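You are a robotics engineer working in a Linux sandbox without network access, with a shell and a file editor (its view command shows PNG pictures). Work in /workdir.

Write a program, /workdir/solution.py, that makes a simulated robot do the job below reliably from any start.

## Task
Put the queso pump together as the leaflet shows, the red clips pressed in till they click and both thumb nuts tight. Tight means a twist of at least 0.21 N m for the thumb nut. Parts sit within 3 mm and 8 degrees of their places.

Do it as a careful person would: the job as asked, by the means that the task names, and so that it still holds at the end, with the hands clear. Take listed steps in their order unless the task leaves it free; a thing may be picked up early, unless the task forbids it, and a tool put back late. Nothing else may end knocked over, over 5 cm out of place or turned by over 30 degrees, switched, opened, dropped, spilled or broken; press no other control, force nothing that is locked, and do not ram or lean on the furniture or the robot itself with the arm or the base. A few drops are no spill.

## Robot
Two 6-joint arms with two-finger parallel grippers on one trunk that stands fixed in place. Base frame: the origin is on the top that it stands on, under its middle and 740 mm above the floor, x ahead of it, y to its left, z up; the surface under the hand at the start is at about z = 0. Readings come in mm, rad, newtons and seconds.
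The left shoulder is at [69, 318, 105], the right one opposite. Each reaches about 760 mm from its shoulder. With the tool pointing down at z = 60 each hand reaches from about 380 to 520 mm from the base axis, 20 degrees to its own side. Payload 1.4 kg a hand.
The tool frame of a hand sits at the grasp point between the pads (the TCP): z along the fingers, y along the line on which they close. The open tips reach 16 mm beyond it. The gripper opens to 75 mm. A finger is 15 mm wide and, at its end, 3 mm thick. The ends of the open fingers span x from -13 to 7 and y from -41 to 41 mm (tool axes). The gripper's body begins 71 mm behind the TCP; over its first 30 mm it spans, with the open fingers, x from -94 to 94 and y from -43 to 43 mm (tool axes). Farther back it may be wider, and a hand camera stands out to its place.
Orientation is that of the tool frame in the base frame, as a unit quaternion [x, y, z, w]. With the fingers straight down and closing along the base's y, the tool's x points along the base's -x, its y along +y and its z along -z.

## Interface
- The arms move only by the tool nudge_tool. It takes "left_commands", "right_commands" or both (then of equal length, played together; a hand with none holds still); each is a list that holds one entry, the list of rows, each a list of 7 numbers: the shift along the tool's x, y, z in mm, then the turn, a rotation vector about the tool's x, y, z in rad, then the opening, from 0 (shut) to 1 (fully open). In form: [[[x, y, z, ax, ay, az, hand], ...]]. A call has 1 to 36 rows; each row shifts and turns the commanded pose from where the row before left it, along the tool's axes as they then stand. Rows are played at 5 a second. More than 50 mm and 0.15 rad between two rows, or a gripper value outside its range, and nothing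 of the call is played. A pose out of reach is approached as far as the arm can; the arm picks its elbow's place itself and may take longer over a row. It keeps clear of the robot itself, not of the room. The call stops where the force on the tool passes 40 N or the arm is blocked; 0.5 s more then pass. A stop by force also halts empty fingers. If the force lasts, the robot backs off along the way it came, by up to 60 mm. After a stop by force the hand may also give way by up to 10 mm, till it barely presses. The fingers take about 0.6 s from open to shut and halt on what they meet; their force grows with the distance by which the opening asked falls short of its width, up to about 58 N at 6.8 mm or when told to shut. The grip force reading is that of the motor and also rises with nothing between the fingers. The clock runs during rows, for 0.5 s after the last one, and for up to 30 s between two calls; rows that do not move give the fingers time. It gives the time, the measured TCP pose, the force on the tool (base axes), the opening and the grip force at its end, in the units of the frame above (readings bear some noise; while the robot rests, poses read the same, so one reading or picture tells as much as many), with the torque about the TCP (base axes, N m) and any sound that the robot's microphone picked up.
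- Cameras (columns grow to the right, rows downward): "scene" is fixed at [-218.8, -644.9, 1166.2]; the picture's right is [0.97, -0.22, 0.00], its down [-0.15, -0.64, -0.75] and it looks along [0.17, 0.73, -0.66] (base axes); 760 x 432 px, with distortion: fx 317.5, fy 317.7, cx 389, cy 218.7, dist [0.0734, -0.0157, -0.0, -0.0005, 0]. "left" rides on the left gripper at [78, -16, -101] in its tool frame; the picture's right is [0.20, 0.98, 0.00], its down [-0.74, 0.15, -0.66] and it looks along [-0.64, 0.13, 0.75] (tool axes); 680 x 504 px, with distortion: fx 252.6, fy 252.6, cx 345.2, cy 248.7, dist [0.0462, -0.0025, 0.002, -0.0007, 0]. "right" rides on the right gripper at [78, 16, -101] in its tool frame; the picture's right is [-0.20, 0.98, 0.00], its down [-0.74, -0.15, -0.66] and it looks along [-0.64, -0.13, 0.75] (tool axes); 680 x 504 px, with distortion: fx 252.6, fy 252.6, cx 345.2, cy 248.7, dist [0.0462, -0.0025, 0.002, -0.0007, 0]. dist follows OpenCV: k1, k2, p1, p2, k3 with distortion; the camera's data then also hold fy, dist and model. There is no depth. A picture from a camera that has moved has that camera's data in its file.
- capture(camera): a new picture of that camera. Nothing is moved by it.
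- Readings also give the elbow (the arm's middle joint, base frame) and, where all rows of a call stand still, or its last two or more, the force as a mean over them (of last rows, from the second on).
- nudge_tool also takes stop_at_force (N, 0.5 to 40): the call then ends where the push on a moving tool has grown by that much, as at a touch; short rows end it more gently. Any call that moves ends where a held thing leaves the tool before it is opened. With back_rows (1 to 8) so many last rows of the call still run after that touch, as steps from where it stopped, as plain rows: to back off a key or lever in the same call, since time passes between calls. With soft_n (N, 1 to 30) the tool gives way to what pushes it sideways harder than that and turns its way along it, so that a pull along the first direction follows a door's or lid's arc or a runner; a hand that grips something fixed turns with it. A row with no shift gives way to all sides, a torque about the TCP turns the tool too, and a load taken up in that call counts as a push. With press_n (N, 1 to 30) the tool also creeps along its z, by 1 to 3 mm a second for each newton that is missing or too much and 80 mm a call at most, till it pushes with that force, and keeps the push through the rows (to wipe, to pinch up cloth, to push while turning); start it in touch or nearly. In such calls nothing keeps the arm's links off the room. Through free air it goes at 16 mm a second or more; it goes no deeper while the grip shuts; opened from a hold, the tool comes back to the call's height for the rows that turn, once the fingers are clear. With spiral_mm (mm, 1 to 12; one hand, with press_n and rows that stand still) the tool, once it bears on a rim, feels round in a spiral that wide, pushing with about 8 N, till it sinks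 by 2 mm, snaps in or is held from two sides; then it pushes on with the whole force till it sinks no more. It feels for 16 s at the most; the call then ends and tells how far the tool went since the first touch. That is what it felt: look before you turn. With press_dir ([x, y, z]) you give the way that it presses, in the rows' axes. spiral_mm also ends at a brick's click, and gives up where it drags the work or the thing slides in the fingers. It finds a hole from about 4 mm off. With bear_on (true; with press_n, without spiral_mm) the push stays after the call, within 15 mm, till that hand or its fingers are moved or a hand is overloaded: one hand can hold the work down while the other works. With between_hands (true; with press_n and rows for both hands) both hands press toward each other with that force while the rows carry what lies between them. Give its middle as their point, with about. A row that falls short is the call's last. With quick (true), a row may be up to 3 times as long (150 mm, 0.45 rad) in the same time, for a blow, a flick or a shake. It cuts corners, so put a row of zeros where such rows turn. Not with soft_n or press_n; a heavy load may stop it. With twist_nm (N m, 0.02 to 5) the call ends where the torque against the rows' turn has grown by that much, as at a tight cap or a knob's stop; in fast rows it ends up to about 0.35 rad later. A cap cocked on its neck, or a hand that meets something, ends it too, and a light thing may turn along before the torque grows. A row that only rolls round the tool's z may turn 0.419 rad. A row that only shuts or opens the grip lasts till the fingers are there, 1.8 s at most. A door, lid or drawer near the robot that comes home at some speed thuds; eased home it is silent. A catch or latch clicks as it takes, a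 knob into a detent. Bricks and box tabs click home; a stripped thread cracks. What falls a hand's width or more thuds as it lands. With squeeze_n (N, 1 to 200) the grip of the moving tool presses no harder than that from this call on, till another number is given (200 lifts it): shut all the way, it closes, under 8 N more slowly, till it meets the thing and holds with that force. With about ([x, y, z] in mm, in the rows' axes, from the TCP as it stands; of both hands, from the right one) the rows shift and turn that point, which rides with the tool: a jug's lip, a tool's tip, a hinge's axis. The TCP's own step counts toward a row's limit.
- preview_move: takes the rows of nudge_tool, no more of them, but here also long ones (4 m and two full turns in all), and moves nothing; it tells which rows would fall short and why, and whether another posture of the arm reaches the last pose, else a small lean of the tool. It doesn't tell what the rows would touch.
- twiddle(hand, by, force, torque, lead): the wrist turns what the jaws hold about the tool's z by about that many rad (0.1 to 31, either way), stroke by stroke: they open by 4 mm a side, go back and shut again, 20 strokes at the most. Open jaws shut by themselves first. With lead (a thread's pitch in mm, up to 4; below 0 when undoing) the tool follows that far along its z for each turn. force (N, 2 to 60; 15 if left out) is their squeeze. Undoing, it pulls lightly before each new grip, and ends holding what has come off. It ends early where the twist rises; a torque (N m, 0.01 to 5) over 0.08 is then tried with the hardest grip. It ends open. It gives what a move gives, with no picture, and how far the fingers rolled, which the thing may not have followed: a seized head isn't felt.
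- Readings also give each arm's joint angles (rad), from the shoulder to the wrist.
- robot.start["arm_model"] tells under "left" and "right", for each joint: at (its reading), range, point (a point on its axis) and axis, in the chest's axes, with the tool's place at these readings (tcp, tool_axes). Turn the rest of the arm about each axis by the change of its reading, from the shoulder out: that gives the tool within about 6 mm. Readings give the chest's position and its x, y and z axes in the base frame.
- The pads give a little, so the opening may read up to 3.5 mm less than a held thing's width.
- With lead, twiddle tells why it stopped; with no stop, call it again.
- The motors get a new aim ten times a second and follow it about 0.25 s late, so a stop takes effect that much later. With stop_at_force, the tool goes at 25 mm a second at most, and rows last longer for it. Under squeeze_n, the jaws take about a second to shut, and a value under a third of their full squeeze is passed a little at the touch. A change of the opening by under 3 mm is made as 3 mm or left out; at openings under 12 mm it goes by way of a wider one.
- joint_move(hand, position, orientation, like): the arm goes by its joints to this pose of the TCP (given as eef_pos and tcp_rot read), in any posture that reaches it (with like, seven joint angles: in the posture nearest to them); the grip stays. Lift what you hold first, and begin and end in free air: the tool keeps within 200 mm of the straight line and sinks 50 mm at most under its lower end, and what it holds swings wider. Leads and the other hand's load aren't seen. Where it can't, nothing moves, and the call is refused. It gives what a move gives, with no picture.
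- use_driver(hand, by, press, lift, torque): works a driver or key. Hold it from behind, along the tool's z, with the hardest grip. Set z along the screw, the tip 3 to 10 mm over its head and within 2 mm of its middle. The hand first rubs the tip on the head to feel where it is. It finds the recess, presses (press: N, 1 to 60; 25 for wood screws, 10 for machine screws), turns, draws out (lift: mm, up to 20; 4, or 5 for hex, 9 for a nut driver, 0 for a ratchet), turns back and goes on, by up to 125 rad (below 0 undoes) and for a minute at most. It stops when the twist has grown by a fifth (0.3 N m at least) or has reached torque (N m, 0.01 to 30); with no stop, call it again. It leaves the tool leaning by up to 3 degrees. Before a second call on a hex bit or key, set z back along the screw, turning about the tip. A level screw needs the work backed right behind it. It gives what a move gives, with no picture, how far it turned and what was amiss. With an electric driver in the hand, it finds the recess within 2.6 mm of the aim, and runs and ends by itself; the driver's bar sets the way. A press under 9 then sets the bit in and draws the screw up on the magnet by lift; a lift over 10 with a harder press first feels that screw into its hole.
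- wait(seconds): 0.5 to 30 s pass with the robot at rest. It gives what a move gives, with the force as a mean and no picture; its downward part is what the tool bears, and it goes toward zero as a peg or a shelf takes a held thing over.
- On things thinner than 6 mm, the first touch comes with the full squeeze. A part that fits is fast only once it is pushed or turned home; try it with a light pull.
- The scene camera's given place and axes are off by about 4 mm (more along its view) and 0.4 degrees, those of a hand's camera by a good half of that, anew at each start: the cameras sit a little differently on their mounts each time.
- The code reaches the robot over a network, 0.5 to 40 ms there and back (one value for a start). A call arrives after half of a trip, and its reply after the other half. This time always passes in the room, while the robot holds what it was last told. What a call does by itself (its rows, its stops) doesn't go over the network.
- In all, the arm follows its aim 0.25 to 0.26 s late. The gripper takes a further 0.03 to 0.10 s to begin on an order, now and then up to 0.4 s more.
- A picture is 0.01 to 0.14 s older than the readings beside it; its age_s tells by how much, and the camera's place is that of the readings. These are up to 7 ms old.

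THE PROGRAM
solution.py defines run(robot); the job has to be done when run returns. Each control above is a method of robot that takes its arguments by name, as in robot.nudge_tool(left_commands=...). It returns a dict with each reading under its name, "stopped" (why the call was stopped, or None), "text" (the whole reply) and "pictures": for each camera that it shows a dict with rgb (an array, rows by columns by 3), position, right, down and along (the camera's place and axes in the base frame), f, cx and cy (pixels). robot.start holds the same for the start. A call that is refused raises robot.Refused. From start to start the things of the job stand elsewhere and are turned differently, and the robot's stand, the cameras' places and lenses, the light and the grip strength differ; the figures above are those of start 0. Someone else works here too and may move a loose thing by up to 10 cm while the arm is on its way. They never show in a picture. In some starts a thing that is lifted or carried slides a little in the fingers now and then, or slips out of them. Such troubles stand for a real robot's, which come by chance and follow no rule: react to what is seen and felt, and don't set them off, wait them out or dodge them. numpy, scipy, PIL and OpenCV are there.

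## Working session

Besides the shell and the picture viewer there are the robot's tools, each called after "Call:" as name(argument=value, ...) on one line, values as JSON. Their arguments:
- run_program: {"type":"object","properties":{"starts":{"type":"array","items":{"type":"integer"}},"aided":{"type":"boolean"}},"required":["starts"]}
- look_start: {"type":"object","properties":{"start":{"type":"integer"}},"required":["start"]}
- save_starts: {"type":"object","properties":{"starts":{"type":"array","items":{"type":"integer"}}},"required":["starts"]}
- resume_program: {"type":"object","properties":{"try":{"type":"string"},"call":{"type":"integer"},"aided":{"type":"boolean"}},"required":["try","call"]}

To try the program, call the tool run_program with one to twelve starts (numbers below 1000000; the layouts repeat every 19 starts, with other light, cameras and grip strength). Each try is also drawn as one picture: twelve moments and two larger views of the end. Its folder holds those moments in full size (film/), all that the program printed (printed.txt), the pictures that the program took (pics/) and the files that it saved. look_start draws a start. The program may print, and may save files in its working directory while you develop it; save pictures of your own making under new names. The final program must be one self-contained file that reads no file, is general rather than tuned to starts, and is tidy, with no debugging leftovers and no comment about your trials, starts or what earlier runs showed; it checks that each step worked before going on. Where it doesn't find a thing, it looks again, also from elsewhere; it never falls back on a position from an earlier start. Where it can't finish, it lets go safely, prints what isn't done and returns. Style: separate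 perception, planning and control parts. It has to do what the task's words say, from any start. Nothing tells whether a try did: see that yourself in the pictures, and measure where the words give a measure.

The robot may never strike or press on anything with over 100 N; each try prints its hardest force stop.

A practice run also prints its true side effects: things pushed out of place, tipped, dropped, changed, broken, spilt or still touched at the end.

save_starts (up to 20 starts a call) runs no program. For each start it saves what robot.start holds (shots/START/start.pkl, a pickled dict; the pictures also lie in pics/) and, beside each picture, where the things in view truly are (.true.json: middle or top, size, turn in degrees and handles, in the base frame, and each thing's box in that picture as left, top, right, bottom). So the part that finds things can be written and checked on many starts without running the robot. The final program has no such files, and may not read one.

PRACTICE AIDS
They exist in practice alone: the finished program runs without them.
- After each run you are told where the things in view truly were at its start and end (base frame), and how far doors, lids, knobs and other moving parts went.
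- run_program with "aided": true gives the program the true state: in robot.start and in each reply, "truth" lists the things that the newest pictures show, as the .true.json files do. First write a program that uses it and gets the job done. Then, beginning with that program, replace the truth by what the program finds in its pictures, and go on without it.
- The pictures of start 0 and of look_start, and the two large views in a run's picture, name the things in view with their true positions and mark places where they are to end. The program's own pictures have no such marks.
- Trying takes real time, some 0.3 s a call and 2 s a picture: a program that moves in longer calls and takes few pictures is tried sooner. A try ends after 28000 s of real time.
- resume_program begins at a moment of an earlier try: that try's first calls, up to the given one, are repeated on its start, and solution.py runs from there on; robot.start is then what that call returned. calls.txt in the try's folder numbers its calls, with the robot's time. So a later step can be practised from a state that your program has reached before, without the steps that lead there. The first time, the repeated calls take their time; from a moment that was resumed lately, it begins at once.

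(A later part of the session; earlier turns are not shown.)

```bash
cd /workdir && cat src/25_parts.py src/30_kinematics.py src/70_control.py src/75_touch.py
```

```text
# ----------------------------------------------------------------------------------------------
# The pump's parts: how each can lie, where it is held and where it goes
# ----------------------------------------------------------------------------------------------

DOWN = turn(Y, np.pi)


@dataclass(eq=False)
class Grasp:
    """A pose of the tool in a part's frame, the width held, and how unwelcome the grasp is."""
    pose: np.ndarray
    width: float
    cost: float = 0.0
    mounting_cost: float = 0.0       # on top of that, for putting the part in with it


def grasps(spot, width, leans, beyond, yaw=0.0, mounting_cost=0.0, roll=0.0):
    """Grasps whose fingers close on a spot along y, turned by yaw and roll, and lean about that line.

    The fingertips reach past the spot by one of the lengths in beyond, the first being best.
    """
    return [Grasp(shift(spot) @ turn(Z, yaw * DEG) @ turn(X, roll * DEG) @ turn(Y, lean * DEG) @ DOWN @ shift(reach * Z - FINGERTIP),
                  width, 0.3 * rank, mounting_cost)
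            for lean in leans for rank, reach in enumerate(beyond)]


@dataclass(eq=False)
class Kind:
    """A kind of part.  Its frame lies at the middle of its underside as it is put in."""
    name: str
    body: Body
    mark: tuple                      # a colour, the outlines that have it from above, their height
    seats: np.ndarray                # its poses in the housing's frame
    entry: float                     # how far above its seat it first meets what guides it
    grasps: list
    alike: int = 1                   # in how many turns about its z it is the same; 0: in all
    reversible: bool = False         # whether it may go in either way up
    rests: tuple = (np.eye(4),)      # the ways in which it can lie on a level top
    squeeze: float = 30.0

    @cached_property
    def symmetries(self):
        turns = turn(Z, around(self.alike or 24))
        over = shift(self.body.middle) @ turn(Y, np.pi) @ shift(-self.body.middle)
        return np.vstack([turns, over @ turns]) if self.reversible else turns

    @cached_property
    def skin(self):
        return self.body.skin(6.0)

    @property
    def large(self):
        return self.body.radius > 60

    def laid(self, turns, centre, height):
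        """Poses with these turns, the part's middle over a centre and its lowest point at a height."""
        poses = turns @ shift(-self.body.middle)
        lowest = apply(poses, self.body.corners)[..., 2].min(-1)
        return shift(np.multiply.outer(height - lowest, Z) + (*centre[:2], 0)) @ poses

    def lying(self, step):
        """All the turns in which the part can rest, a step of yaw apart."""
        turns = []
        for rest in self.rests:
            alike = self.alike if abs(rest[2, 2]) > 0.5 else 2 if self.reversible else 1
            turns.append(turn(Z, np.arange(0, 2 * np.pi / alike - 1e-6, step) if alike else np.zeros(1)) @ rest)
        return np.vstack(turns)

    def tumbled(self, step):
        """Turns that cover every way in which the part may lean, about a step apart."""
        steepest = np.pi / 2 if self.reversible else np.pi if len(self.rests) > 1 else np.pi / 3
        spins = turn(Z, np.arange(0, 2 * np.pi / self.alike - 1e-6, step) if self.alike else np.zeros(1))
        return np.vstack([turn(Z, way) @ turn(Y, lean) @ spins for lean in np.arange(step, steepest + 0.1, step)
                          for way in around(round(2 * np.pi * np.sin(lean) / step))])

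    def rests_flat(self, pose):
        return any(abs(pose[2, :3] @ rest[2, :3]) > 0.999 if self.alike else abs(abs(pose[2, 2]) - abs(rest[2, 2])) < 1e-3 + 0.03 * (abs(rest[2, 2]) < 0.5)
                   for rest in self.rests)

    def lowest(self, pose):
        """The middle of the end that points down."""
        return 2 * self.body.middle * Z * (pose[2, 2] < 0)

    def nearest_alike(self, pose, other):
        """Of the poses that are the same as one for this part, that which is turned most like another."""
        poses = pose @ self.symmetries
        pose = poses[np.sum(poses[:, :3, :3] * other[:3, :3], axis=(1, 2)).argmax()]
        return pose if self.alike else pose @ turn(Z, yaw_of(inverse(pose) @ other))

    def tidied(self, pose):
        """The same pose, with a round part spun so that its y is level."""
        if self.alike or abs(pose[2, 2]) > 0.9995:
            return pose
        return pose @ turn(Z, np.arctan2(-pose[2, 1], -pose[2, 0]))


def seats_at(height, places=((0, 0),)):
    return shift(lifted(places, height))


def disc(radius):
    return [ring(radius, around(16))]


UPRIGHT, ON_SIDE, UPSIDE_DOWN = np.eye(4), turn(Y, np.pi / 2), turn(Y, np.pi)
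SLIGHT, ALL_ROUND = range(-40, 41, 10), range(-180, 180, 10)

BUSH = Kind('bush', ring_body(17.5, 8.3, 9), ('golden', disc(17), 9), seats_at(FLOOR), SHAFT_TOP - FLOOR,
            grasps((0, 0, 4.5), 35, SLIGHT, (2.5, 1, -0.5, -2)), alike=0, reversible=True)
ROTOR = Kind('rotor', rotor_body(), ('black', disc(29), 6), seats_at(49), SHAFT_TOP - 49,
             grasps((0, 0, 22), 48.4, SLIGHT, (6, 2), yaw=45), alike=4, squeeze=40.0)
ROLLER = Kind('roller', ring_body(9.7, 3.25, 20), ('white', disc(10), 17), seats_at(54, PINS), 29,
              grasps((0, 0, 12), 19.4, range(-140, 141, 10), (4.5, 2.5)), alike=0, reversible=True,
              rests=(UPRIGHT, ON_SIDE))
RETAINER = Kind('retainer', retainer_body(), ('blue', disc(20), 8), seats_at(74), SHAFT_TOP - 74,
                [grasp for yaw in range(0, 90, 15) for grasp in grasps((0, 0, 15), 23, SLIGHT, (4,), yaw)], alike=4)
TUBE = Kind('tube', tube_body(), ('golden', [solid[:, :2] for solid in tube_body().solids], 7), seats_at(LEDGE), RACE_TOP - LEDGE,
            [grasp for y in (TUBE_BEND, -TUBE_BEND) for yaw in (0, 180) for x in (-108, -111, -60, -15)
             for grasp in grasps((x, y, 7), 14, SLIGHT, (4.5, 2.5), yaw)], squeeze=40.0)
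CLIP = Kind('clip', clip_body(), ('red', disc(16), 10), seats_at(LEDGE, [(SLOT_X, TUBE_BEND), (SLOT_X, -TUBE_BEND)]), RACE_TOP - LEDGE,
            grasps((0, 0, 24), 32, ALL_ROUND, (3, 1, -1, -2.5), mounting_cost=8) + grasps((0, 0, 27), 12, ALL_ROUND, (5,), yaw=90)
            + [grasp for roll in (90, -90) for grasp in grasps((0, 0, 16.5), 33, range(40, 141, 10), (3, 1, -1), roll=roll)], alike=2,
            rests=(UPRIGHT, ON_SIDE, UPSIDE_DOWN, turn(X, np.pi / 2)))
COVER = Kind('cover', cover_body(), ('black', [rectangle(-6, 6, -23, 23)], 38), seats_at(RACE_TOP), STUD_TOP - POST_TOP,
             [grasp for yaw, width in ((0, 46.8), (90, 10.8), (180, 46.8), (270, 10.8))
              for grasp in grasps((0, 0, 38), width, range(-30, 31, 10), (5,), yaw)], squeeze=45.0)
NUT = Kind('nut', nut_body(), ('black or golden', disc(15), 14), seats_at(POST_TOP + 4, [(0, POST_Y), (0, -POST_Y)]), STUD_TOP - POST_TOP - 4,
           grasps((0, 0, 11.5), 29.5, ALL_ROUND, (4.5, 2.5)), alike=0, rests=(UPRIGHT, ON_SIDE, UPSIDE_DOWN))
STEPS = (BUSH, ROTOR, ROLLER, RETAINER, TUBE, CLIP, COVER, NUT)
# ----------------------------------------------------------------------------------------------
# Kinematics
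# ----------------------------------------------------------------------------------------------

# An arm with its upper arm upright and the tool straight ahead: each joint's axis and its
# place from the joint before.  All angles in this program count from that posture.
AXES = (Z, Y, Y, Y, Z, X)
LINKS = np.array([(0, 0, 0), (20, 0, 105), (0, 0, 264), (245, 0, 60), (74, 0, 0), (0, 0, 0)], float)
TOOL = shift((166.3, 0, -44)) @ turn(Y, np.pi / 2)
UPRIGHT_READING = np.array([0, 0, np.pi / 2, 0, np.pi / 2, 0])
READ_JOINTS = [0, 1, 3, 4, 5, 6]
MIRROR = {'left': np.array([-1, 1, 1, 1, 1, -1]), 'right': np.array([1, 1, 1, 1, -1, 1])}
FOOT = {'left': np.array([60.0, 300.0, 0.0]), 'right': np.array([60.0, -300.0, 0.0])}
# The weight of each link in N, and its middle in that link's frame.
WEIGHTS = ((1, 14.4, (0, 0, 132)), (2, 9.6, (122, 0, 30)), (3, 4.6, (37, 0, 20)),
           (4, 3.9, (35, 0, 0)), (5, 6.9, (66, 0, 0)))
STIFFNESS = np.array([80.0, 80.0, 80.0, 10.0, 10.0, 10.0])


def link_frames(joints):
    """The frames of the six links and of the tool, from the arm's foot."""
    frames, frame = [], np.eye(4)
    for index, (axis, link) in enumerate(zip(AXES, LINKS)):
        frame = frame @ shift(link) @ turn(axis, joints[..., index])
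        frames.append(frame)
    return frames + [frame @ TOOL]


def joints_for(tools):
    """The angles that put the tool at poses taken from the arm's foot; NaN where too far."""
    hands = tools @ inverse(TOOL)
    x, y, z = np.moveaxis(place_of(hands), -1, 0)
    swing = np.arctan2(y, x)
    wrist = turn(Z, -swing) @ hands
    pitch = np.arctan2(-wrist[..., 2, 0], wrist[..., 0, 0]) % (2 * np.pi)
    pitch = np.where(pitch > 1.25 * np.pi, pitch - 2 * np.pi, pitch)
    out = np.hypot(x, y) - LINKS[1, 0] - LINKS[4, 0] * np.cos(pitch)
    up = z - LINKS[1, 2] + LINKS[4, 0] * np.sin(pitch)
    upper, fore, span = norm(LINKS[2]), norm(LINKS[3]), np.hypot(out, up)
    with np.errstate(invalid='ignore'):
        shoulder = np.arctan2(out, up) - np.arccos((upper ** 2 + span ** 2 - fore ** 2) / (2 * upper * span))
        elbow = np.arccos((span ** 2 - upper ** 2 - fore ** 2) / (2 * upper * fore))
    elbow = elbow - np.arctan2(LINKS[3, 0], LINKS[3, 2])
    return np.stack([swing, shoulder, elbow, pitch - shoulder - elbow,
                     np.arcsin(np.clip(wrist[..., 1, 0], -1, 1)),
                     np.arctan2(-wrist[..., 1, 2], wrist[..., 1, 1])], axis=-1)


def jacobian(joints):
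    """How the tool turns (rows 0 to 2) and shifts (rows 3 to 5) with each joint."""
    frames = link_frames(joints)
    axes = np.array([frame[:3, :3] @ axis for frame, axis in zip(frames, AXES)])
    return np.c_[axes, np.cross(axes, place_of(frames[6]) - place_of(np.array(frames[:6])))].T


def gravity_torques(joints):
    """What the arm's own weight puts on each joint, in N m."""
    frames = link_frames(joints)
    torques = np.zeros(np.shape(joints))
    for link, weight, middle in WEIGHTS:
        for index in range(1, link + 1):
            lever = apply(frames[link], middle) - place_of(frames[index])
            axis = frames[index][..., :3, :3] @ AXES[index]
            torques[..., index] += np.sum(np.cross(lever, -weight * Z) * axis, -1) / 1000
    return torques


class ArmModel:
    """One arm, with the errors that lie between its motors' readings and its true pose.

    The errors come six at a time: the joints' zeros, the turn and shift of the arm's foot,
    those of the camera's mount, the joints' give in rad per N m, and their play.
    """

    GIVE = np.array([0, 0.6, 0.5, 4, 3, 3]) * 1e-3
    PLAY = np.array([0.15, 0.15, 0.15, 0.15, 0.11, 0.07]) * DEG
    USUAL = np.r_[np.zeros(7), -0.85 * DEG, np.zeros(10), GIVE, PLAY]
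    SPREAD = np.r_[np.array([1, 1, 1, 3, 3, 3, 0.3, 0.3, 0.1]) * DEG, 12, 6, 5,
                   np.full(3, 0.3 * DEG), np.full(3, 2.0), GIVE / 2 + 1e-5, PLAY / 2]

    def __init__(self, side, ranges, mount, sample_picture):
        self.side, self.mount, self.sample_picture = side, mount, sample_picture
        limits = (np.array(ranges)[READ_JOINTS].T - UPRIGHT_READING) * MIRROR[side]
        self.low, self.high = limits.min(0), limits.max(0)
        self.errors = self.USUAL.copy()

    @property
    def foot(self):
        return shift(FOOT[self.side] + self.errors[9:12]) @ turn(self.errors[6:9])

    @property
    def camera(self):
        """The camera's pose in the tool frame."""
        return moved(self.mount, self.errors[12:18], place_of(self.mount))

    def slip(self, joints, heading):
        """True angles less read ones, after the motors last went the way of heading (-1 to 1)."""
        load = gravity_torques(joints)
        slack = np.clip(load / 0.05 - heading, -1, 1)
        return self.errors[:6] + self.errors[18:24] * load + self.errors[24:] * slack

    def tool(self, joints):
        return self.foot @ link_frames(joints)[6]

    def solve(self, tools):
        return joints_for(inverse(self.foot) @ tools)

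    def room(self, joints):
        """How far true angles stay from the nearest limit; below zero if out of reach."""
        zero = self.errors[:6]
        room = np.minimum(joints - self.low - np.maximum(zero, 0), self.high + np.minimum(zero, 0) - joints)
        return np.nan_to_num(room.min(-1), nan=-1.0)

    def raised(self, joints, height):
        """The posture with the tool higher by so much and the wrist's joints as they were."""
        joints = joints.copy()
        for _ in range(4):
            joints[1:3] += np.linalg.lstsq(jacobian(joints)[3:, 1:3], height / 4 * Z, rcond=None)[0]
        return joints
# ----------------------------------------------------------------------------------------------
# Control
# ----------------------------------------------------------------------------------------------

class Arm:
    """Drives one arm along true joint angles, making up for its errors and its friction."""

    LAG = np.array([4.0, 8.5, 8.0, 9.5, 9.0, 7.5]) * 1e-3      # behind the command, from friction
    DRAG = np.array([0, 0, 0, 0.09, 0.09, 0.09])               # s that the wrist trails the rest
    ROW_TIME, MOST_ROWS = 0.2, 36

    def __init__(self, robot, side):
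        self.robot, self.side = robot, side
        start = robot.start
        tool = shift(start[side + '_eef_pos'])
        tool[:3, :3] = Rotation.from_quat(start[side + '_tcp_rot']).as_matrix()
        picture = Picture(start['pictures'][side])
        self.model = ArmModel(side, start['arm_model'][side]['range'], inverse(tool) @ picture.pose, picture)
        self.opening = FULL_OPENING
        self.read(start)
        self.trust_reading()

    def read(self, reply):
        """Takes the motors' angles from a reply, sharpened by the finer reading of the TCP."""
        angles = np.array(reply[self.side + '_joint angles'])[READ_JOINTS]
        angles = (angles - UPRIGHT_READING) * MIRROR[self.side]
        miss = reply[self.side + '_eef_pos'] - FOOT[self.side] - place_of(link_frames(angles)[6])
        rates = jacobian(angles)[3:]
        self.motors = angles + np.linalg.solve(rates.T @ rates + 170 ** 2 * np.eye(6), rates.T @ miss)
        self.width = reply[self.side + '_gripper_width']
        self.force = np.array(reply[self.side + '_wrist_force'])
        self.reply = reply

    def trust_reading(self):
        """Takes the arm to be commanded to where it is."""
        self.command = self.motors.copy()
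        self.aim, self.aimed_heading = self.joints, np.zeros(6)

    def trust_command(self):
        """Works out anew what the command aims at, after the model has changed."""
        motors = self.command - self.LAG * self.aimed_heading
        self.aim = motors + self.model.slip(motors, self.aimed_heading)

    @property
    def heading(self):
        return np.clip((self.command - self.motors) / self.LAG, -1, 1)

    @property
    def joints(self):
        return self.motors + self.model.slip(self.motors, self.heading)

    @property
    def tool(self):
        return self.model.tool(self.joints)

    def picture(self):
        shot = self.robot.capture(camera=self.side)['pictures'][self.side]
        return Picture(shot, self.model, self.motors, self.heading, self.width)

    def send(self, rows, **options):
        self.read(self.robot.nudge_tool(**{self.side + '_commands': [rows]}, **options))
        return self.reply['stopped'] or ('fell short' if 'out of reach' in self.reply['text'] else None)

    def rows_to(self, commands):
        """The rows that take the commanded pose through these postures."""
        tools = link_frames(np.vstack([self.command, commands]))[6]
        rows = []
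        for step in inverse(tools[:-1]) @ tools[1:]:
            count = int(max(norm(place_of(step)) / 49, norm(turn_of(step)) / 0.148)) + 1
            part = turn_of(step) / count
            for index in range(count):
                by = apply(turn(part, -index), place_of(step) / count)
                rows.append([*map(float, by), *map(float, part), self.opening / FULL_OPENING])
        return rows

    def commands_for(self, postures):
        """Motor commands that bring the true angles through postures, one in each row's time."""
        steps = np.diff(np.vstack([self.aim, postures]), axis=0)
        headings = []
        for step in steps:
            self.aimed_heading = np.clip(self.aimed_heading + step / 0.003, -1, 1)
            headings.append(self.aimed_heading)
        self.aim, headings = postures[-1], np.array(headings)
        commands = postures - self.model.slip(postures - self.model.errors[:6], headings) + self.LAG * headings
        return commands + self.DRAG * np.vstack([steps[1:], np.zeros(6)]) / self.ROW_TIME

    def play(self, postures, rest=0):
        """Goes through postures, one to a row, then rests for some rows."""
        commands = self.commands_for(np.array(postures))
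        commands = np.vstack([commands] + [commands[-1]] * rest)
        rows = self.rows_to(np.clip(commands, self.model.low + 0.004, self.model.high - 0.004))
        self.command = np.clip(commands[-1], self.model.low + 0.004, self.model.high - 0.004)
        for first in range(0, len(rows), self.MOST_ROWS):
            trouble = self.send(rows[first:first + self.MOST_ROWS])
            if trouble:
                self.find_command()
                raise Setback(f'the {self.side} arm was stopped: {trouble}')

    def follow(self, path, speed=1.0, rest=0):
        """Goes along a path, easing in and out; speed is a share of the greatest."""
        path = between(np.vstack([self.aim, path]), 0.03)
        if len(path) > 1:
            tools = link_frames(path)[6]
            steps = inverse(tools[:-1]) @ tools[1:]
            rows = np.max([norm(place_of(steps), axis=1) / 42, norm(turn_of(steps), axis=1) / 0.125,
                           np.abs(np.diff(path, axis=0)).max(1) / 0.17], axis=0) / speed
            lengths = np.r_[0, np.cumsum(rows)]
            count = np.arange(1, int(lengths[-1]) + 4)
            paces = np.minimum(np.minimum(count, count[::-1]) / 3, 1)
            path = along(path, lengths, np.cumsum(paces) / paces.sum() * lengths[-1])
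        self.play(path, rest=rest)

    def may_reach(self, tool):
        """Whether the robot lets the hand come down on a pose that lies near its own body."""
        postures = self.model.solve(shift(np.outer((25, 12, -1), way_up(tool))) @ tool)
        if min(norm((place_of(tool) - foot)[:2]) for foot in (*FOOT.values(), np.zeros(3))) > 230:
            return True
        aloft = np.array([postures[0, 0], -0.2, 0.3, 1.2, 0, 0])
        path = between(np.vstack([self.aim, (self.aim[0], *aloft[1:]), aloft, self.model.raised(postures[0], 60), postures]), 0.6)
        tools = link_frames(np.vstack([self.command, path[1:] - self.model.errors[:6]]))[6]
        opening = self.width / FULL_OPENING
        rows = [[*map(float, place_of(step)), *map(float, turn_of(step)), min(opening, 0.6)] for step in inverse(tools[:-1]) @ tools[1:]]
        text = self.robot.preview_move(**{self.side + '_commands': [rows[-self.MOST_ROWS:]]})['text']
        return not any(f'row {len(rows) - back}:' in text for back in range(3))

    def find_command(self):
        """After a stop the command is unknown: rises a little and sets it anew."""
        rise = link_frames(self.motors)[6][2, :3] * 6
        self.send([[*map(float, rise), 0, 0, 0, self.opening / FULL_OPENING]] * 3)
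        self.anchor()

    def anchor(self):
        """Commands the arm to where it is read to be."""
        here = self.motors
        tool = shift(FOOT[self.side]) @ link_frames(here)[6]
        try:
            self.read(self.robot.joint_move(
                hand=self.side, position=place_of(tool).tolist(),
                orientation=Rotation.from_matrix(tool[:3, :3]).as_quat().tolist(),
                like=[float(angle) for angle in self.reply[self.side + '_joint angles']]))
        except self.robot.Refused:
            pass
        self.trust_reading()
        self.command = here

    def grip(self, opening, squeeze=None):
        """Opens the fingers to a width or, with a squeeze in N, shuts them on what lies between."""
        self.opening = float(np.clip(opening, 0, FULL_OPENING))
        self.send(self.rows_to([self.command] * 2), **({'squeeze_n': squeeze} if squeeze else {}))
# ----------------------------------------------------------------------------------------------
# Control: the last millimetres
# ----------------------------------------------------------------------------------------------

def line_of(arm, tool, direction, heights):
    """The postures that have the tool at some heights above a pose."""
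    postures = arm.model.solve(shift(np.outer(heights, direction)) @ tool)
    if (arm.model.room(postures) <= 0).any():
        raise Setback(f'a pose is out of the {arm.side} arm\'s reach')
    return postures


def land(arm, tool, height):
    """Comes down on a pose from a height, again if it is missed; gives the miss that is left."""
    trim = np.zeros(6)
    for start in (height, 12, 12):
        postures = line_of(arm, tool, way_up(tool), np.linspace(start, 0, 5))
        arm.follow(postures[:1] + trim, 0.3)
        arm.follow(postures + trim, 0.11, rest=1)
        miss = apply(arm.tool, FINGERTIP) - apply(tool, FINGERTIP)
        if norm(miss[:2]) < 2.2 and abs(miss[2]) < 1.2:
            break
        trim += np.clip(postures[-1] - arm.joints, -0.012, 0.012)
    return miss


class RunUp:
    """Comes down on a pose the same way each time, so that friction leaves the same miss.

    Every joint is given a way of its own to go, also those that the descent hardly needs.
    """

    LEAST = np.array([0.014, 0.012, 0.012, 0.025, 0.03, 0.03])
    SPEED = 0.06

    def __init__(self, arm, tool, direction):
        self.arm, self.direction, self.trim = arm, direction, np.zeros(6)
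        at, below = line_of(arm, tool, direction, (0, -6))
        self.offset = np.copysign(np.maximum(np.abs(at - below) * 14 / 6, self.LEAST), at - below)

    def start(self, tool):
        posture = line_of(self.arm, tool, self.direction, [0])[0] + self.trim + self.offset
        return np.clip(posture, self.arm.model.low + self.arm.model.errors[:6], self.arm.model.high + self.arm.model.errors[:6])

    def to(self, tool, beyond=0.0):
        """Stops at the pose, and learns from the miss, or goes on through it."""
        postures = line_of(self.arm, tool, self.direction, np.linspace(0, -beyond, 4))
        self.arm.follow([self.start(tool)], 0.25)
        self.arm.follow(postures + self.trim, self.SPEED, rest=2)
        if not beyond:
            self.trim += postures[0] - self.arm.joints

    def down(self, tool, depth, speed=0.12):
        """Goes on from where it is to a depth below the pose."""
        reached = (place_of(tool) - place_of(self.arm.model.tool(self.arm.aim - self.trim))) @ self.direction
        self.arm.follow(line_of(self.arm, tool, self.direction, -np.linspace(reached, depth, 6)) + self.trim, speed, rest=1)

    def wiggle(self, radius):
        """Circles once round the present aim, so that a part which bears on a rim can slip in."""
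        centre = self.arm.aim
        angles = np.linspace(0, 3 * np.pi, 19)[1:]
        circle = lifted(ring(1, angles), 0) * radius * np.minimum(1, np.minimum(angles, angles[-1] - angles) / 1.5)[:, None]
        self.arm.play(centre + circle @ np.linalg.inv(jacobian(centre))[:, 3:].T, rest=1)


def strain_for(arm, force, point):
    """How much farther the joints must be commanded for the hand to push with a force at a point."""
    lever = point - place_of(arm.tool)
    return jacobian(arm.joints).T @ np.r_[np.cross(lever, force), force] / 1000 / STIFFNESS
```

```bash
cd /workdir && cat src/40_picture.py src/44_site.py src/48_tracking.py
```

```text
# ----------------------------------------------------------------------------------------------
# Perception: pictures and edges
# ----------------------------------------------------------------------------------------------

def stated_pose(shot):
    """The pose of a camera as the robot states it."""
    pose = shift(shot['position'])
    left, _, right = np.linalg.svd(np.array([shot['right'], shot['down'], shot['along']], float).T)
    pose[:3, :3] = left @ right
    return pose


class Picture:
    """A picture with its lens; one from a hand also keeps the readings of that moment."""

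    def __init__(self, shot, arm=None, motors=None, heading=None, opening=None):
        self.rgb = np.asarray(shot['rgb'])
        self.size = np.array(self.rgb.shape[1::-1])
        self.focus = np.array([shot['f'], shot.get('fy', shot['f'])], float)
        self.centre = np.array([shot['cx'], shot['cy']], float)
        self.distortion = np.array(shot.get('dist', np.zeros(5)), float)
        self.stated = stated_pose(shot)
        self.arm, self.motors, self.heading, self.opening = arm, motors, heading, opening
        self.place_camera()

    @staticmethod
    def imagined(arm, joints):
        """A stand-in for the picture that an arm would take in a posture."""
        picture = copy(arm.sample_picture)
        picture.arm, picture.motors, picture.heading, picture.opening = arm, joints - arm.errors[:6], 0.0, FULL_OPENING
        picture.place_camera()
        return picture

    def place_camera(self):
        """Works out the camera's pose from the arm's calibration as it now stands."""
        self.pose = self.stated
        if self.arm:
            self.tool = self.arm.tool(self.motors + self.arm.slip(self.motors, self.heading))
            self.pose = self.tool @ self.arm.camera
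        self.from_world = inverse(self.pose)

    @property
    def eye(self):
        return place_of(self.pose)

    def pixels(self, points):
        """Where points show; those behind the camera fall far outside the picture."""
        local = apply(self.from_world, points)
        flat = local[..., :2] / np.maximum(local[..., 2:], 0.01)
        x, y = np.moveaxis(np.clip(flat, -3, 3), -1, 0)
        k1, k2, p1, p2, k3 = self.distortion
        r2 = np.minimum(x * x + y * y, 4)
        gain = 1 + r2 * (k1 + r2 * (k2 + r2 * k3))
        bent = np.stack([x * gain + 2 * p1 * x * y + p2 * (r2 + 2 * x * x),
                         y * gain + 2 * p2 * x * y + p1 * (r2 + 2 * y * y)], axis=-1)
        return np.clip(flat, -9, 9) * self.focus + (bent - np.clip(flat, -3, 3)) * self.focus + self.centre

    def shows(self, points, screens=()):
        """Whether points lie in the picture, hidden neither by the hand nor by (body, pose) screens."""
        pixels = self.pixels(points)
        shown = ((pixels > 3) & (pixels < self.size - 4)).all(-1)
        screens = [(body, pose, 0.0) for body, pose in screens]
        if self.arm:
            screens.append((hand_body(round(self.opening)), self.tool, 0.8))
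        for body, pose, grown in screens:
            back = inverse(pose)
            shown[shown] = ~body.hides(apply(back, points[shown]), apply(back, self.eye), grown)
        return shown

    def sample(self, pixels, image=None, smooth=cv2.INTER_LINEAR):
        """An image's values at a two-dimensional array of pixel places."""
        image = self.rgb if image is None else image
        return cv2.remap(image, pixels.astype('f4'), None, smooth, borderMode=cv2.BORDER_REPLICATE).astype('f4')

    def edges_of(self, body, pose, screens=()):
        """A body's edge points in view: their places, pixels, normals and lengths in the picture."""
        points, pieces = body.edges(apply(inverse(pose), self.eye))
        points, pieces = apply(pose, points), pieces @ pose[:3, :3].T
        shown = self.shows(points, screens)
        points, pixels = points[shown], self.pixels(points[shown])
        along = (self.pixels(points + pieces[shown] / 10) - pixels) * 10
        return points, pixels, unit(along)[:, ::-1] * (-1, 1), norm(along, axis=1)

    def nearest_edges(self, pixels, normals, span):
        """How far along each normal the likeliest edge within a span lies, and how clear it is."""
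        offsets = np.arange(-span - 1, span + 1.01, 0.5)
        line = pixels[:, None] + offsets[:, None] * normals[:, None]
        aside = (normals[:, ::-1] * (-1, 1))[:, None]
        left, middle, right = (self.sample(line + k * aside, smooth=cv2.INTER_CUBIC) for k in (-1, 0, 1))
        profile = (left + middle + right) / 3
        across = norm(profile[:, 2:] - profile[:, :-2], axis=2)
        lengthwise = norm(left - right, axis=2)[:, 2:-2] / 2
        before, here, after = across[:, :-2], across[:, 1:-1], across[:, 2:]
        contrast = (here - 0.8 * lengthwise - 1.5) / (4 + 0.06 * profile[:, 2:-2].mean(2))
        clarity = np.where((here >= before) & (here >= after), np.maximum(contrast, 0), 0)
        best = (np.sqrt(clarity) * np.exp(-0.5 * (offsets[2:-2] / (0.55 * span)) ** 2)).argmax(1)
        before, here, after, clarity = (a[np.arange(len(best)), best] for a in (before, here, after, clarity))
        between_samples = 0.25 * (before - after) / np.minimum(before - 2 * here + after, -1e-6)
        return offsets[2:-2][best] + np.clip(between_samples, -0.3, 0.3), np.minimum(clarity, 1)


class EdgeSearch:
    """Tells how well edge points match a picture, for every shift of up to reach pixels."""

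    DIRECTIONS = 8

    def __init__(self, picture, pixels, reach):
        self.reach = reach
        self.low = np.maximum(pixels.min(0).astype(int), 0) - reach - 1
        high = np.maximum(np.minimum(pixels.max(0).astype(int), picture.size) + reach + 3, self.low + 2 * reach + 2)
        grid = np.stack(np.meshgrid(*map(np.arange, self.low, high)), -1)
        window = cv2.GaussianBlur(picture.sample(grid), (0, 0), 0.7)
        gx, gy = (cv2.Sobel(window, -1, *order, scale=1 / 8) for order in ((1, 0), (0, 1)))
        xx, xy, yy = ((a * b).sum(2) for a, b in ((gx, gx), (gx, gy), (gy, gy)))
        slopes = np.array([np.sqrt(np.maximum(xx * c * c + 2 * xy * c * s + yy * s * s, 0))
                           for c, s in ring(1, around(self.DIRECTIONS) / 2)], 'f4')
        clear = np.maximum(slopes - np.roll(slopes, self.DIRECTIONS // 2, 0) - 1, 0)
        maps = np.tanh(clear / (5 + 0.09 * window.mean(2)))
        self.windows = np.lib.stride_tricks.sliding_window_view(maps, (2 * reach + 1,) * 2, axis=(1, 2))

    def scores(self, pixels, normals, lengths):
        """The length of edge that is matched, by the shift's row and column."""
        x, y = np.clip(np.round(pixels - self.low).astype(int) - self.reach, 0, np.subtract(self.windows.shape[2:0:-1], 1)).T
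        angles = np.arctan2(normals[:, 1], normals[:, 0])
        direction = np.round(angles / np.pi * self.DIRECTIONS).astype(int) % self.DIRECTIONS
        return np.tensordot(lengths.astype('f4'), self.windows[direction, y, x], 1)


@dataclass
class Fit:
    """A body's pose as pictures give it, and the share of its edges that they bear out."""
    pose: np.ndarray
    support: float = 0.0
    length: float = 0.0
    information: np.ndarray = None

    @property
    def merit(self):
        """Ranks rival fits: edges that are borne out count for it, those that are not against."""
        return (self.support - 0.3) * self.length


def fit_edges(body, pose, pictures, spread, spans=(4, 3, 2, 2), screens=(), axes=np.eye(4), prior=None):
    """Moves a body till its edges lie on those of the pictures.

    spread says how far it may turn about and shift along the given axes from the prior pose.
    Several pictures may each be off by a little, as their cameras are not placed exactly.
    """
    prior = pose if prior is None else prior
    count = len(pictures)
    to_axes = np.kron(np.eye(2), axes[:3, :3].T) / np.asarray(spread, float)[:, None]
    stiffness = np.eye(6 + 2 * count) * (1.0 if count > 1 else 1e6)
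    stiffness[:6, :6] = to_axes.T @ to_axes
    nudges = np.zeros((count, 2))
    for span in spans:
        middle, rates, misses, clarity, lengths = apply(pose, body.middle), [], [], [], []
        for index, picture in enumerate(pictures):
            points, pixels, normals, length = picture.edges_of(body, pose, screens)
            if len(points):
                miss, clear = picture.nearest_edges(pixels + nudges[index], normals, span)
                local = apply(picture.from_world, points)
                slope = np.c_[normals, -np.sum(normals * local[:, :2], 1) / local[:, 2]]
                slope = (slope * picture.focus[0] / local[:, 2:]) @ picture.pose[:3, :3].T
                rate = np.c_[np.cross(points - middle, slope), slope, np.zeros((len(points), 2 * count))]
                rate[:, 6 + 2 * index:8 + 2 * index] = normals
                rates.append(rate), misses.append(miss), clarity.append(clear), lengths.append(length)
        if not rates:
            return Fit(pose)
        rates, misses, clarity, lengths = map(np.concatenate, (rates, misses, clarity, lengths))
        strain = np.r_[step_between(prior, pose, body.middle), nudges.ravel()]
        step = np.zeros(len(strain))
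        for _ in range(4):
            agreement = 1 / (1 + ((misses - rates @ step) / (0.25 * span)) ** 2)
            weights = clarity * agreement ** 2 * np.minimum(lengths / 3, 1) / (0.15 * span) ** 2
            information = rates.T @ (rates * weights[:, None])
            step = np.linalg.solve(information + stiffness, rates.T @ (weights * misses) - stiffness @ strain)
        pose, nudges = moved(pose, step[:6], middle), nudges + step[6:].reshape(-1, 2)
    borne_out = clarity * np.exp(-0.5 * ((misses - rates @ step) / 0.7) ** 2)
    return Fit(pose, lengths @ borne_out / lengths.sum(), lengths.sum(), information[:6, :6])


def slide_onto_edges(body, pose, picture, reach, screens=(), scales=(1,), yaws=(0,)):
    """A body's pose, swung about the camera by up to reach pixels to where its edges match best.

    Its distance from the camera is tried at the given scales, and its turn with the given yaws.
    """
    points, pixels, normals, lengths = picture.edges_of(body, pose, screens)
    if len(points) < 10:
        return pose
    middle = points.mean(0)
    changes = [moved(np.eye(4), np.r_[yaw * Z, (scale - 1) * (middle - picture.eye)], middle) for scale in scales for yaw in yaws]
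    pixels = picture.pixels(apply(np.array(changes), points))
    search = EdgeSearch(picture, np.vstack(pixels), reach)
    scores = np.array([search.scores(variant, normals, lengths) for variant in pixels])
    best, row, column = np.unravel_index(scores.argmax(), scores.shape)
    local = apply(picture.from_world, middle)
    offset = np.r_[(np.array([column, row]) - reach) / picture.focus, 0]
    return picture.pose @ turn_between(unit(local), unit(local + offset * local[2])) @ picture.from_world @ changes[best] @ pose


class Grid:
    """Cells on a level plane, onto which pictures are laid out as seen from above."""

    def __init__(self, low, high, cell):
        self.low, self.cell = np.asarray(low, float), cell
        self.places = np.stack(np.meshgrid(*(np.arange(a, b, cell) for a, b in zip(low, high)), indexing='ij'), -1)

    def lay_out(self, picture, height, screens=()):
        """The colours that a picture shows for the cells at a height, and where it shows any."""
        points = np.dstack([self.places, np.broadcast_to(height, self.places.shape[:2])])
        shown = picture.shows(points.reshape(-1, 3), screens).reshape(points.shape[:2])
        toward = picture.eye - points
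        return picture.sample(picture.pixels(points)), shown & (toward[..., 2] > 0.4 * norm(toward, axis=2))

    def stamp(self, outlines, radius):
        """A square pattern of cells around the origin, 1 within the convex outlines."""
        half = int(radius / self.cell)
        pattern = np.zeros((2 * half + 1, 2 * half + 1), 'f4')
        for outline in outlines:
            cells = np.round((outline[:, ::-1] / self.cell + half) * 16).astype('i4')
            cv2.fillConvexPoly(pattern, cv2.convexHull(cells), 1, shift=4)
        return pattern

    def clear(self, values, corners):
        """Sets the values of the cells within a convex outline to zero."""
        cells = np.round((corners - self.low)[:, ::-1] / self.cell).astype('i4')
        cv2.fillConvexPoly(values, cv2.convexHull(cells), 0)

    def best_match(self, values, pattern, yaws):
        """The score and the level pose with which a pattern matches the cells' values best."""
        best = (-np.inf, None)
        for yaw in yaws:
            spin = cv2.getRotationMatrix2D((len(pattern) // 2,) * 2, yaw / DEG, 1)
            scores = cv2.filter2D(values, -1, cv2.warpAffine(pattern, spin, pattern.shape), borderType=cv2.BORDER_CONSTANT)
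            if scores.max() > best[0]:
                cell = np.unravel_index(scores.argmax(), scores.shape)
                best = (scores.max(), shift((*self.places[cell], 0)) @ turn(Z, yaw))
        return best
# ----------------------------------------------------------------------------------------------
# Perception: what is known of the work place
# ----------------------------------------------------------------------------------------------

@dataclass(eq=False)
class Part:
    kind: Kind
    pose: np.ndarray
    seat: int = None                 # the index of its seat, once it is put in

    @property
    def middle(self):
        return apply(self.pose, self.kind.body.middle)


@dataclass
class Site:
    board: np.ndarray
    housing: np.ndarray = None
    surveyed: bool = False
    parts: list = field(default_factory=list)       # all that are not in a hand
    heaps: list = field(default_factory=list)       # outline and height of each layer of cloth

    @property
    def leaflet(self):
        return self.board @ LEAFLET_ON_BOARD

    @property
    def furniture(self):
        return [(HOUSING, self.housing), (LEAFLET, self.leaflet)]

    @property
    def area(self):
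        """The corners of the ground on which parts may lie."""
        return place_of(self.board)[:2] - (400, 450), place_of(self.board)[:2] + (160, 450)

    def seat(self, kind, index):
        """Where a part is to go; the rotor's pins lie as the play on its shaft has left them."""
        for part in self.parts:
            if kind is ROLLER and part.kind is ROTOR and part.seat is not None:
                return part.pose @ inverse(ROTOR.seats[0]) @ kind.seats[index]
        return self.housing @ kind.seats[index]

    def open_seats(self, kind):
        taken = [part.seat for part in self.parts if part.kind is kind]
        return [index for index in range(len(kind.seats)) if index not in taken]

    def loose(self, kind=None):
        return [part for part in self.parts if part.seat is None and kind in (None, part.kind)]

    def move_housing(self, pose):
        """Takes a new pose of the housing, which carries along what is mounted in it."""
        for part in self.parts:
            if part.seat is not None:
                part.pose = pose @ inverse(self.housing) @ part.pose
        self.housing = pose

    def bodies(self, without=None):
        """The housing and the parts, as (body, pose) pairs."""
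        return [(HOUSING, self.housing)] + [(part.kind.body, part.pose) for part in self.parts if part is not without]

    def screens(self, point, without=None):
        """What may hide something at a point."""
        return [(body, pose) for body, pose in self.bodies(without)
                if norm(apply(pose, body.middle) - point) < body.radius + 120]

    def inside_board(self, points):
        """How far points lie inside the board's edge; below zero if off the board."""
        flat = (points[..., :2] - place_of(self.board)[:2]) @ self.board[:2, :2]
        return (np.array([270, 330]) - np.abs(flat)).min(-1)

    def surface(self, points):
        """The height of the board, or of the table beside it."""
        return np.where(self.inside_board(points) > 0, BOARD_TOP, 0.0)

    def settled(self, kind, poses):
        """Poses raised or lowered till the part touches the board or the table."""
        skin = apply(poses, kind.skin)
        return shift(np.multiply.outer((self.surface(skin) - skin[..., 2]).max(-1), Z)) @ poses
# ----------------------------------------------------------------------------------------------
# Perception: following things that have been found
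# ----------------------------------------------------------------------------------------------

def follow_housing(picture, site, held=()):
    """The housing's pose as a picture shows it.  If it has been moved, the site is told."""
    screens = [(part.kind.body, part.pose) for part in site.parts] + list(held)
    start = slide_onto_edges(HOUSING, site.housing, picture, 6, screens)
    fit = fit_edges(HOUSING, start, [picture], (0.004, 0.004, 0.02, 3, 3, 0.8), (4, 3, 2, 2), screens, prior=site.housing)
    if fit.length < 300:
        return site.housing
    if fit.support < 0.5:
        raise Astray('the housing is not where it was')
    step = step_between(site.housing, fit.pose, 70 * Z) * (0, 0, 1, 1, 1, 0)
    if norm(step * (0, 0, 80, 1, 1, 0)) > 1.0:
        site.move_housing(moved(site.housing, step, place_of(site.housing)))
    return fit.pose


def register(picture, site, held=()):
    """Puts a picture's camera where the housing in it says; gives the way back to the arm's frame."""
    back = follow_housing(picture, site, held)
    back = back @ inverse(site.housing)
    picture.pose, picture.tool = inverse(back) @ picture.pose, inverse(back) @ picture.tool
    picture.from_world = inverse(picture.pose)
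    return back


def follow_rotor(pictures, site, held=()):
    """Corrects the pose of the mounted rotor within its play; its rollers go along."""
    rotor = next(part for part in site.parts if part.kind is ROTOR)
    screens = site.screens(rotor.middle, rotor) + list(held)
    fit = fit_edges(ROTOR.body, rotor.pose, pictures, (0.002, 0.002, 0.02, 0.25, 0.25, 0.1), (3, 2, 2), screens)
    if fit.support > 0.4:
        for part in site.parts:
            if part.kind is ROLLER and part.seat is not None:
                part.pose = fit.pose @ inverse(rotor.pose) @ part.pose
        rotor.pose = fit.pose


def follow_part(part, pictures, site):
    """Corrects the pose of a loose part from new pictures; tells whether it is still there."""
    kind, screens = part.kind, site.screens(part.middle, part)
    start = likeliest(kind.body, part.pose[None], pictures, (7.5, 7.5, 0), screens)[0]
    fit = fit_edges(kind.body, start, pictures, (0.06, 0.06, 0.1, 3, 3, 1.5), (5, 4, 3, 2, 2), screens)
    fit = at_rest(kind, fit, pictures, screens, site) or fit
    if fit.support > 0.58:
        part.pose = fit.pose
    return fit.support > 0.58


def follow_held(kind, grasp, picture):
    """The grasp as a picture shows it, which differs if the part has slid; None if it's gone."""
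    pose = picture.tool @ inverse(grasp.pose)
    stayed = fit_edges(kind.body, pose, [picture], (0.006, 0.006, 0.006, 0.3, 0.3, 0.3), (3, 2, 2))
    best = fit_edges(kind.body, pose, [picture], (0.05, 0.15, 0.05, 3, 1, 3), (6, 4, 3, 2, 2), axes=picture.tool)
    if best.support < 0.65:
        pinch = apply(picture.tool, 10 * Z)
        tried = np.array([moved(pose, np.r_[angle * picture.tool[:3, 1], 0, 0, 0], pinch)
                          for angle in np.arange(-60, 61, 4 if kind.large else 10) * DEG])
        fits = [fit_edges(kind.body, start, [picture], (0.05, 0.15, 0.05, 3, 1, 3), (4, 3, 2, 2), axes=picture.tool)
                for start in likeliest(kind.body, tried, [picture], (9, 9, 0))]
        best = max(fits + [best], key=lambda fit: fit.merit)
    if stayed.support > best.support - 0.06:
        best = stayed
    return Grasp(inverse(best.pose) @ picture.tool, grasp.width, 0.0, grasp.mounting_cost) if best.support > 0.42 else None


def first_held(reach, kind, picture):
    """The grasp just after the fingers have shut, when the part still has its old height."""
    planned, found = inverse(reach.grasp.pose), inverse(picture.tool) @ reach.pose
    step = step_between(planned, found, kind.body.middle) * (0, 1, 0, 1, 0, 1)
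    pose = picture.tool @ moved(planned, step, apply(planned, kind.body.middle))
    fit = fit_edges(kind.body, pose, [picture], (0.012, 0.012, 0.05, 2, 2, 0.5), (5, 4, 3, 2, 2))
    return Grasp(inverse(fit.pose if fit.support > 0.5 else pose) @ picture.tool, reach.grasp.width, 0.0, reach.grasp.mounting_cost)


def fit_at_seat(kind, seat, pictures, site):
    """The fit of a part that has been put in, wherever it has stuck on the way to its seat."""
    screens, half = site.screens(place_of(seat)), 1.5 * round(kind.entry / 3 + 2)
    start = likeliest(kind.body, (seat @ shift((half - 1.5) * Z))[None], pictures, (0, 0, half), screens)[0]
    return fit_edges(kind.body, start, pictures, (0.04, 0.04, 0.06, 0.7, 0.7, 2), (4, 3, 2, 2), screens)
```

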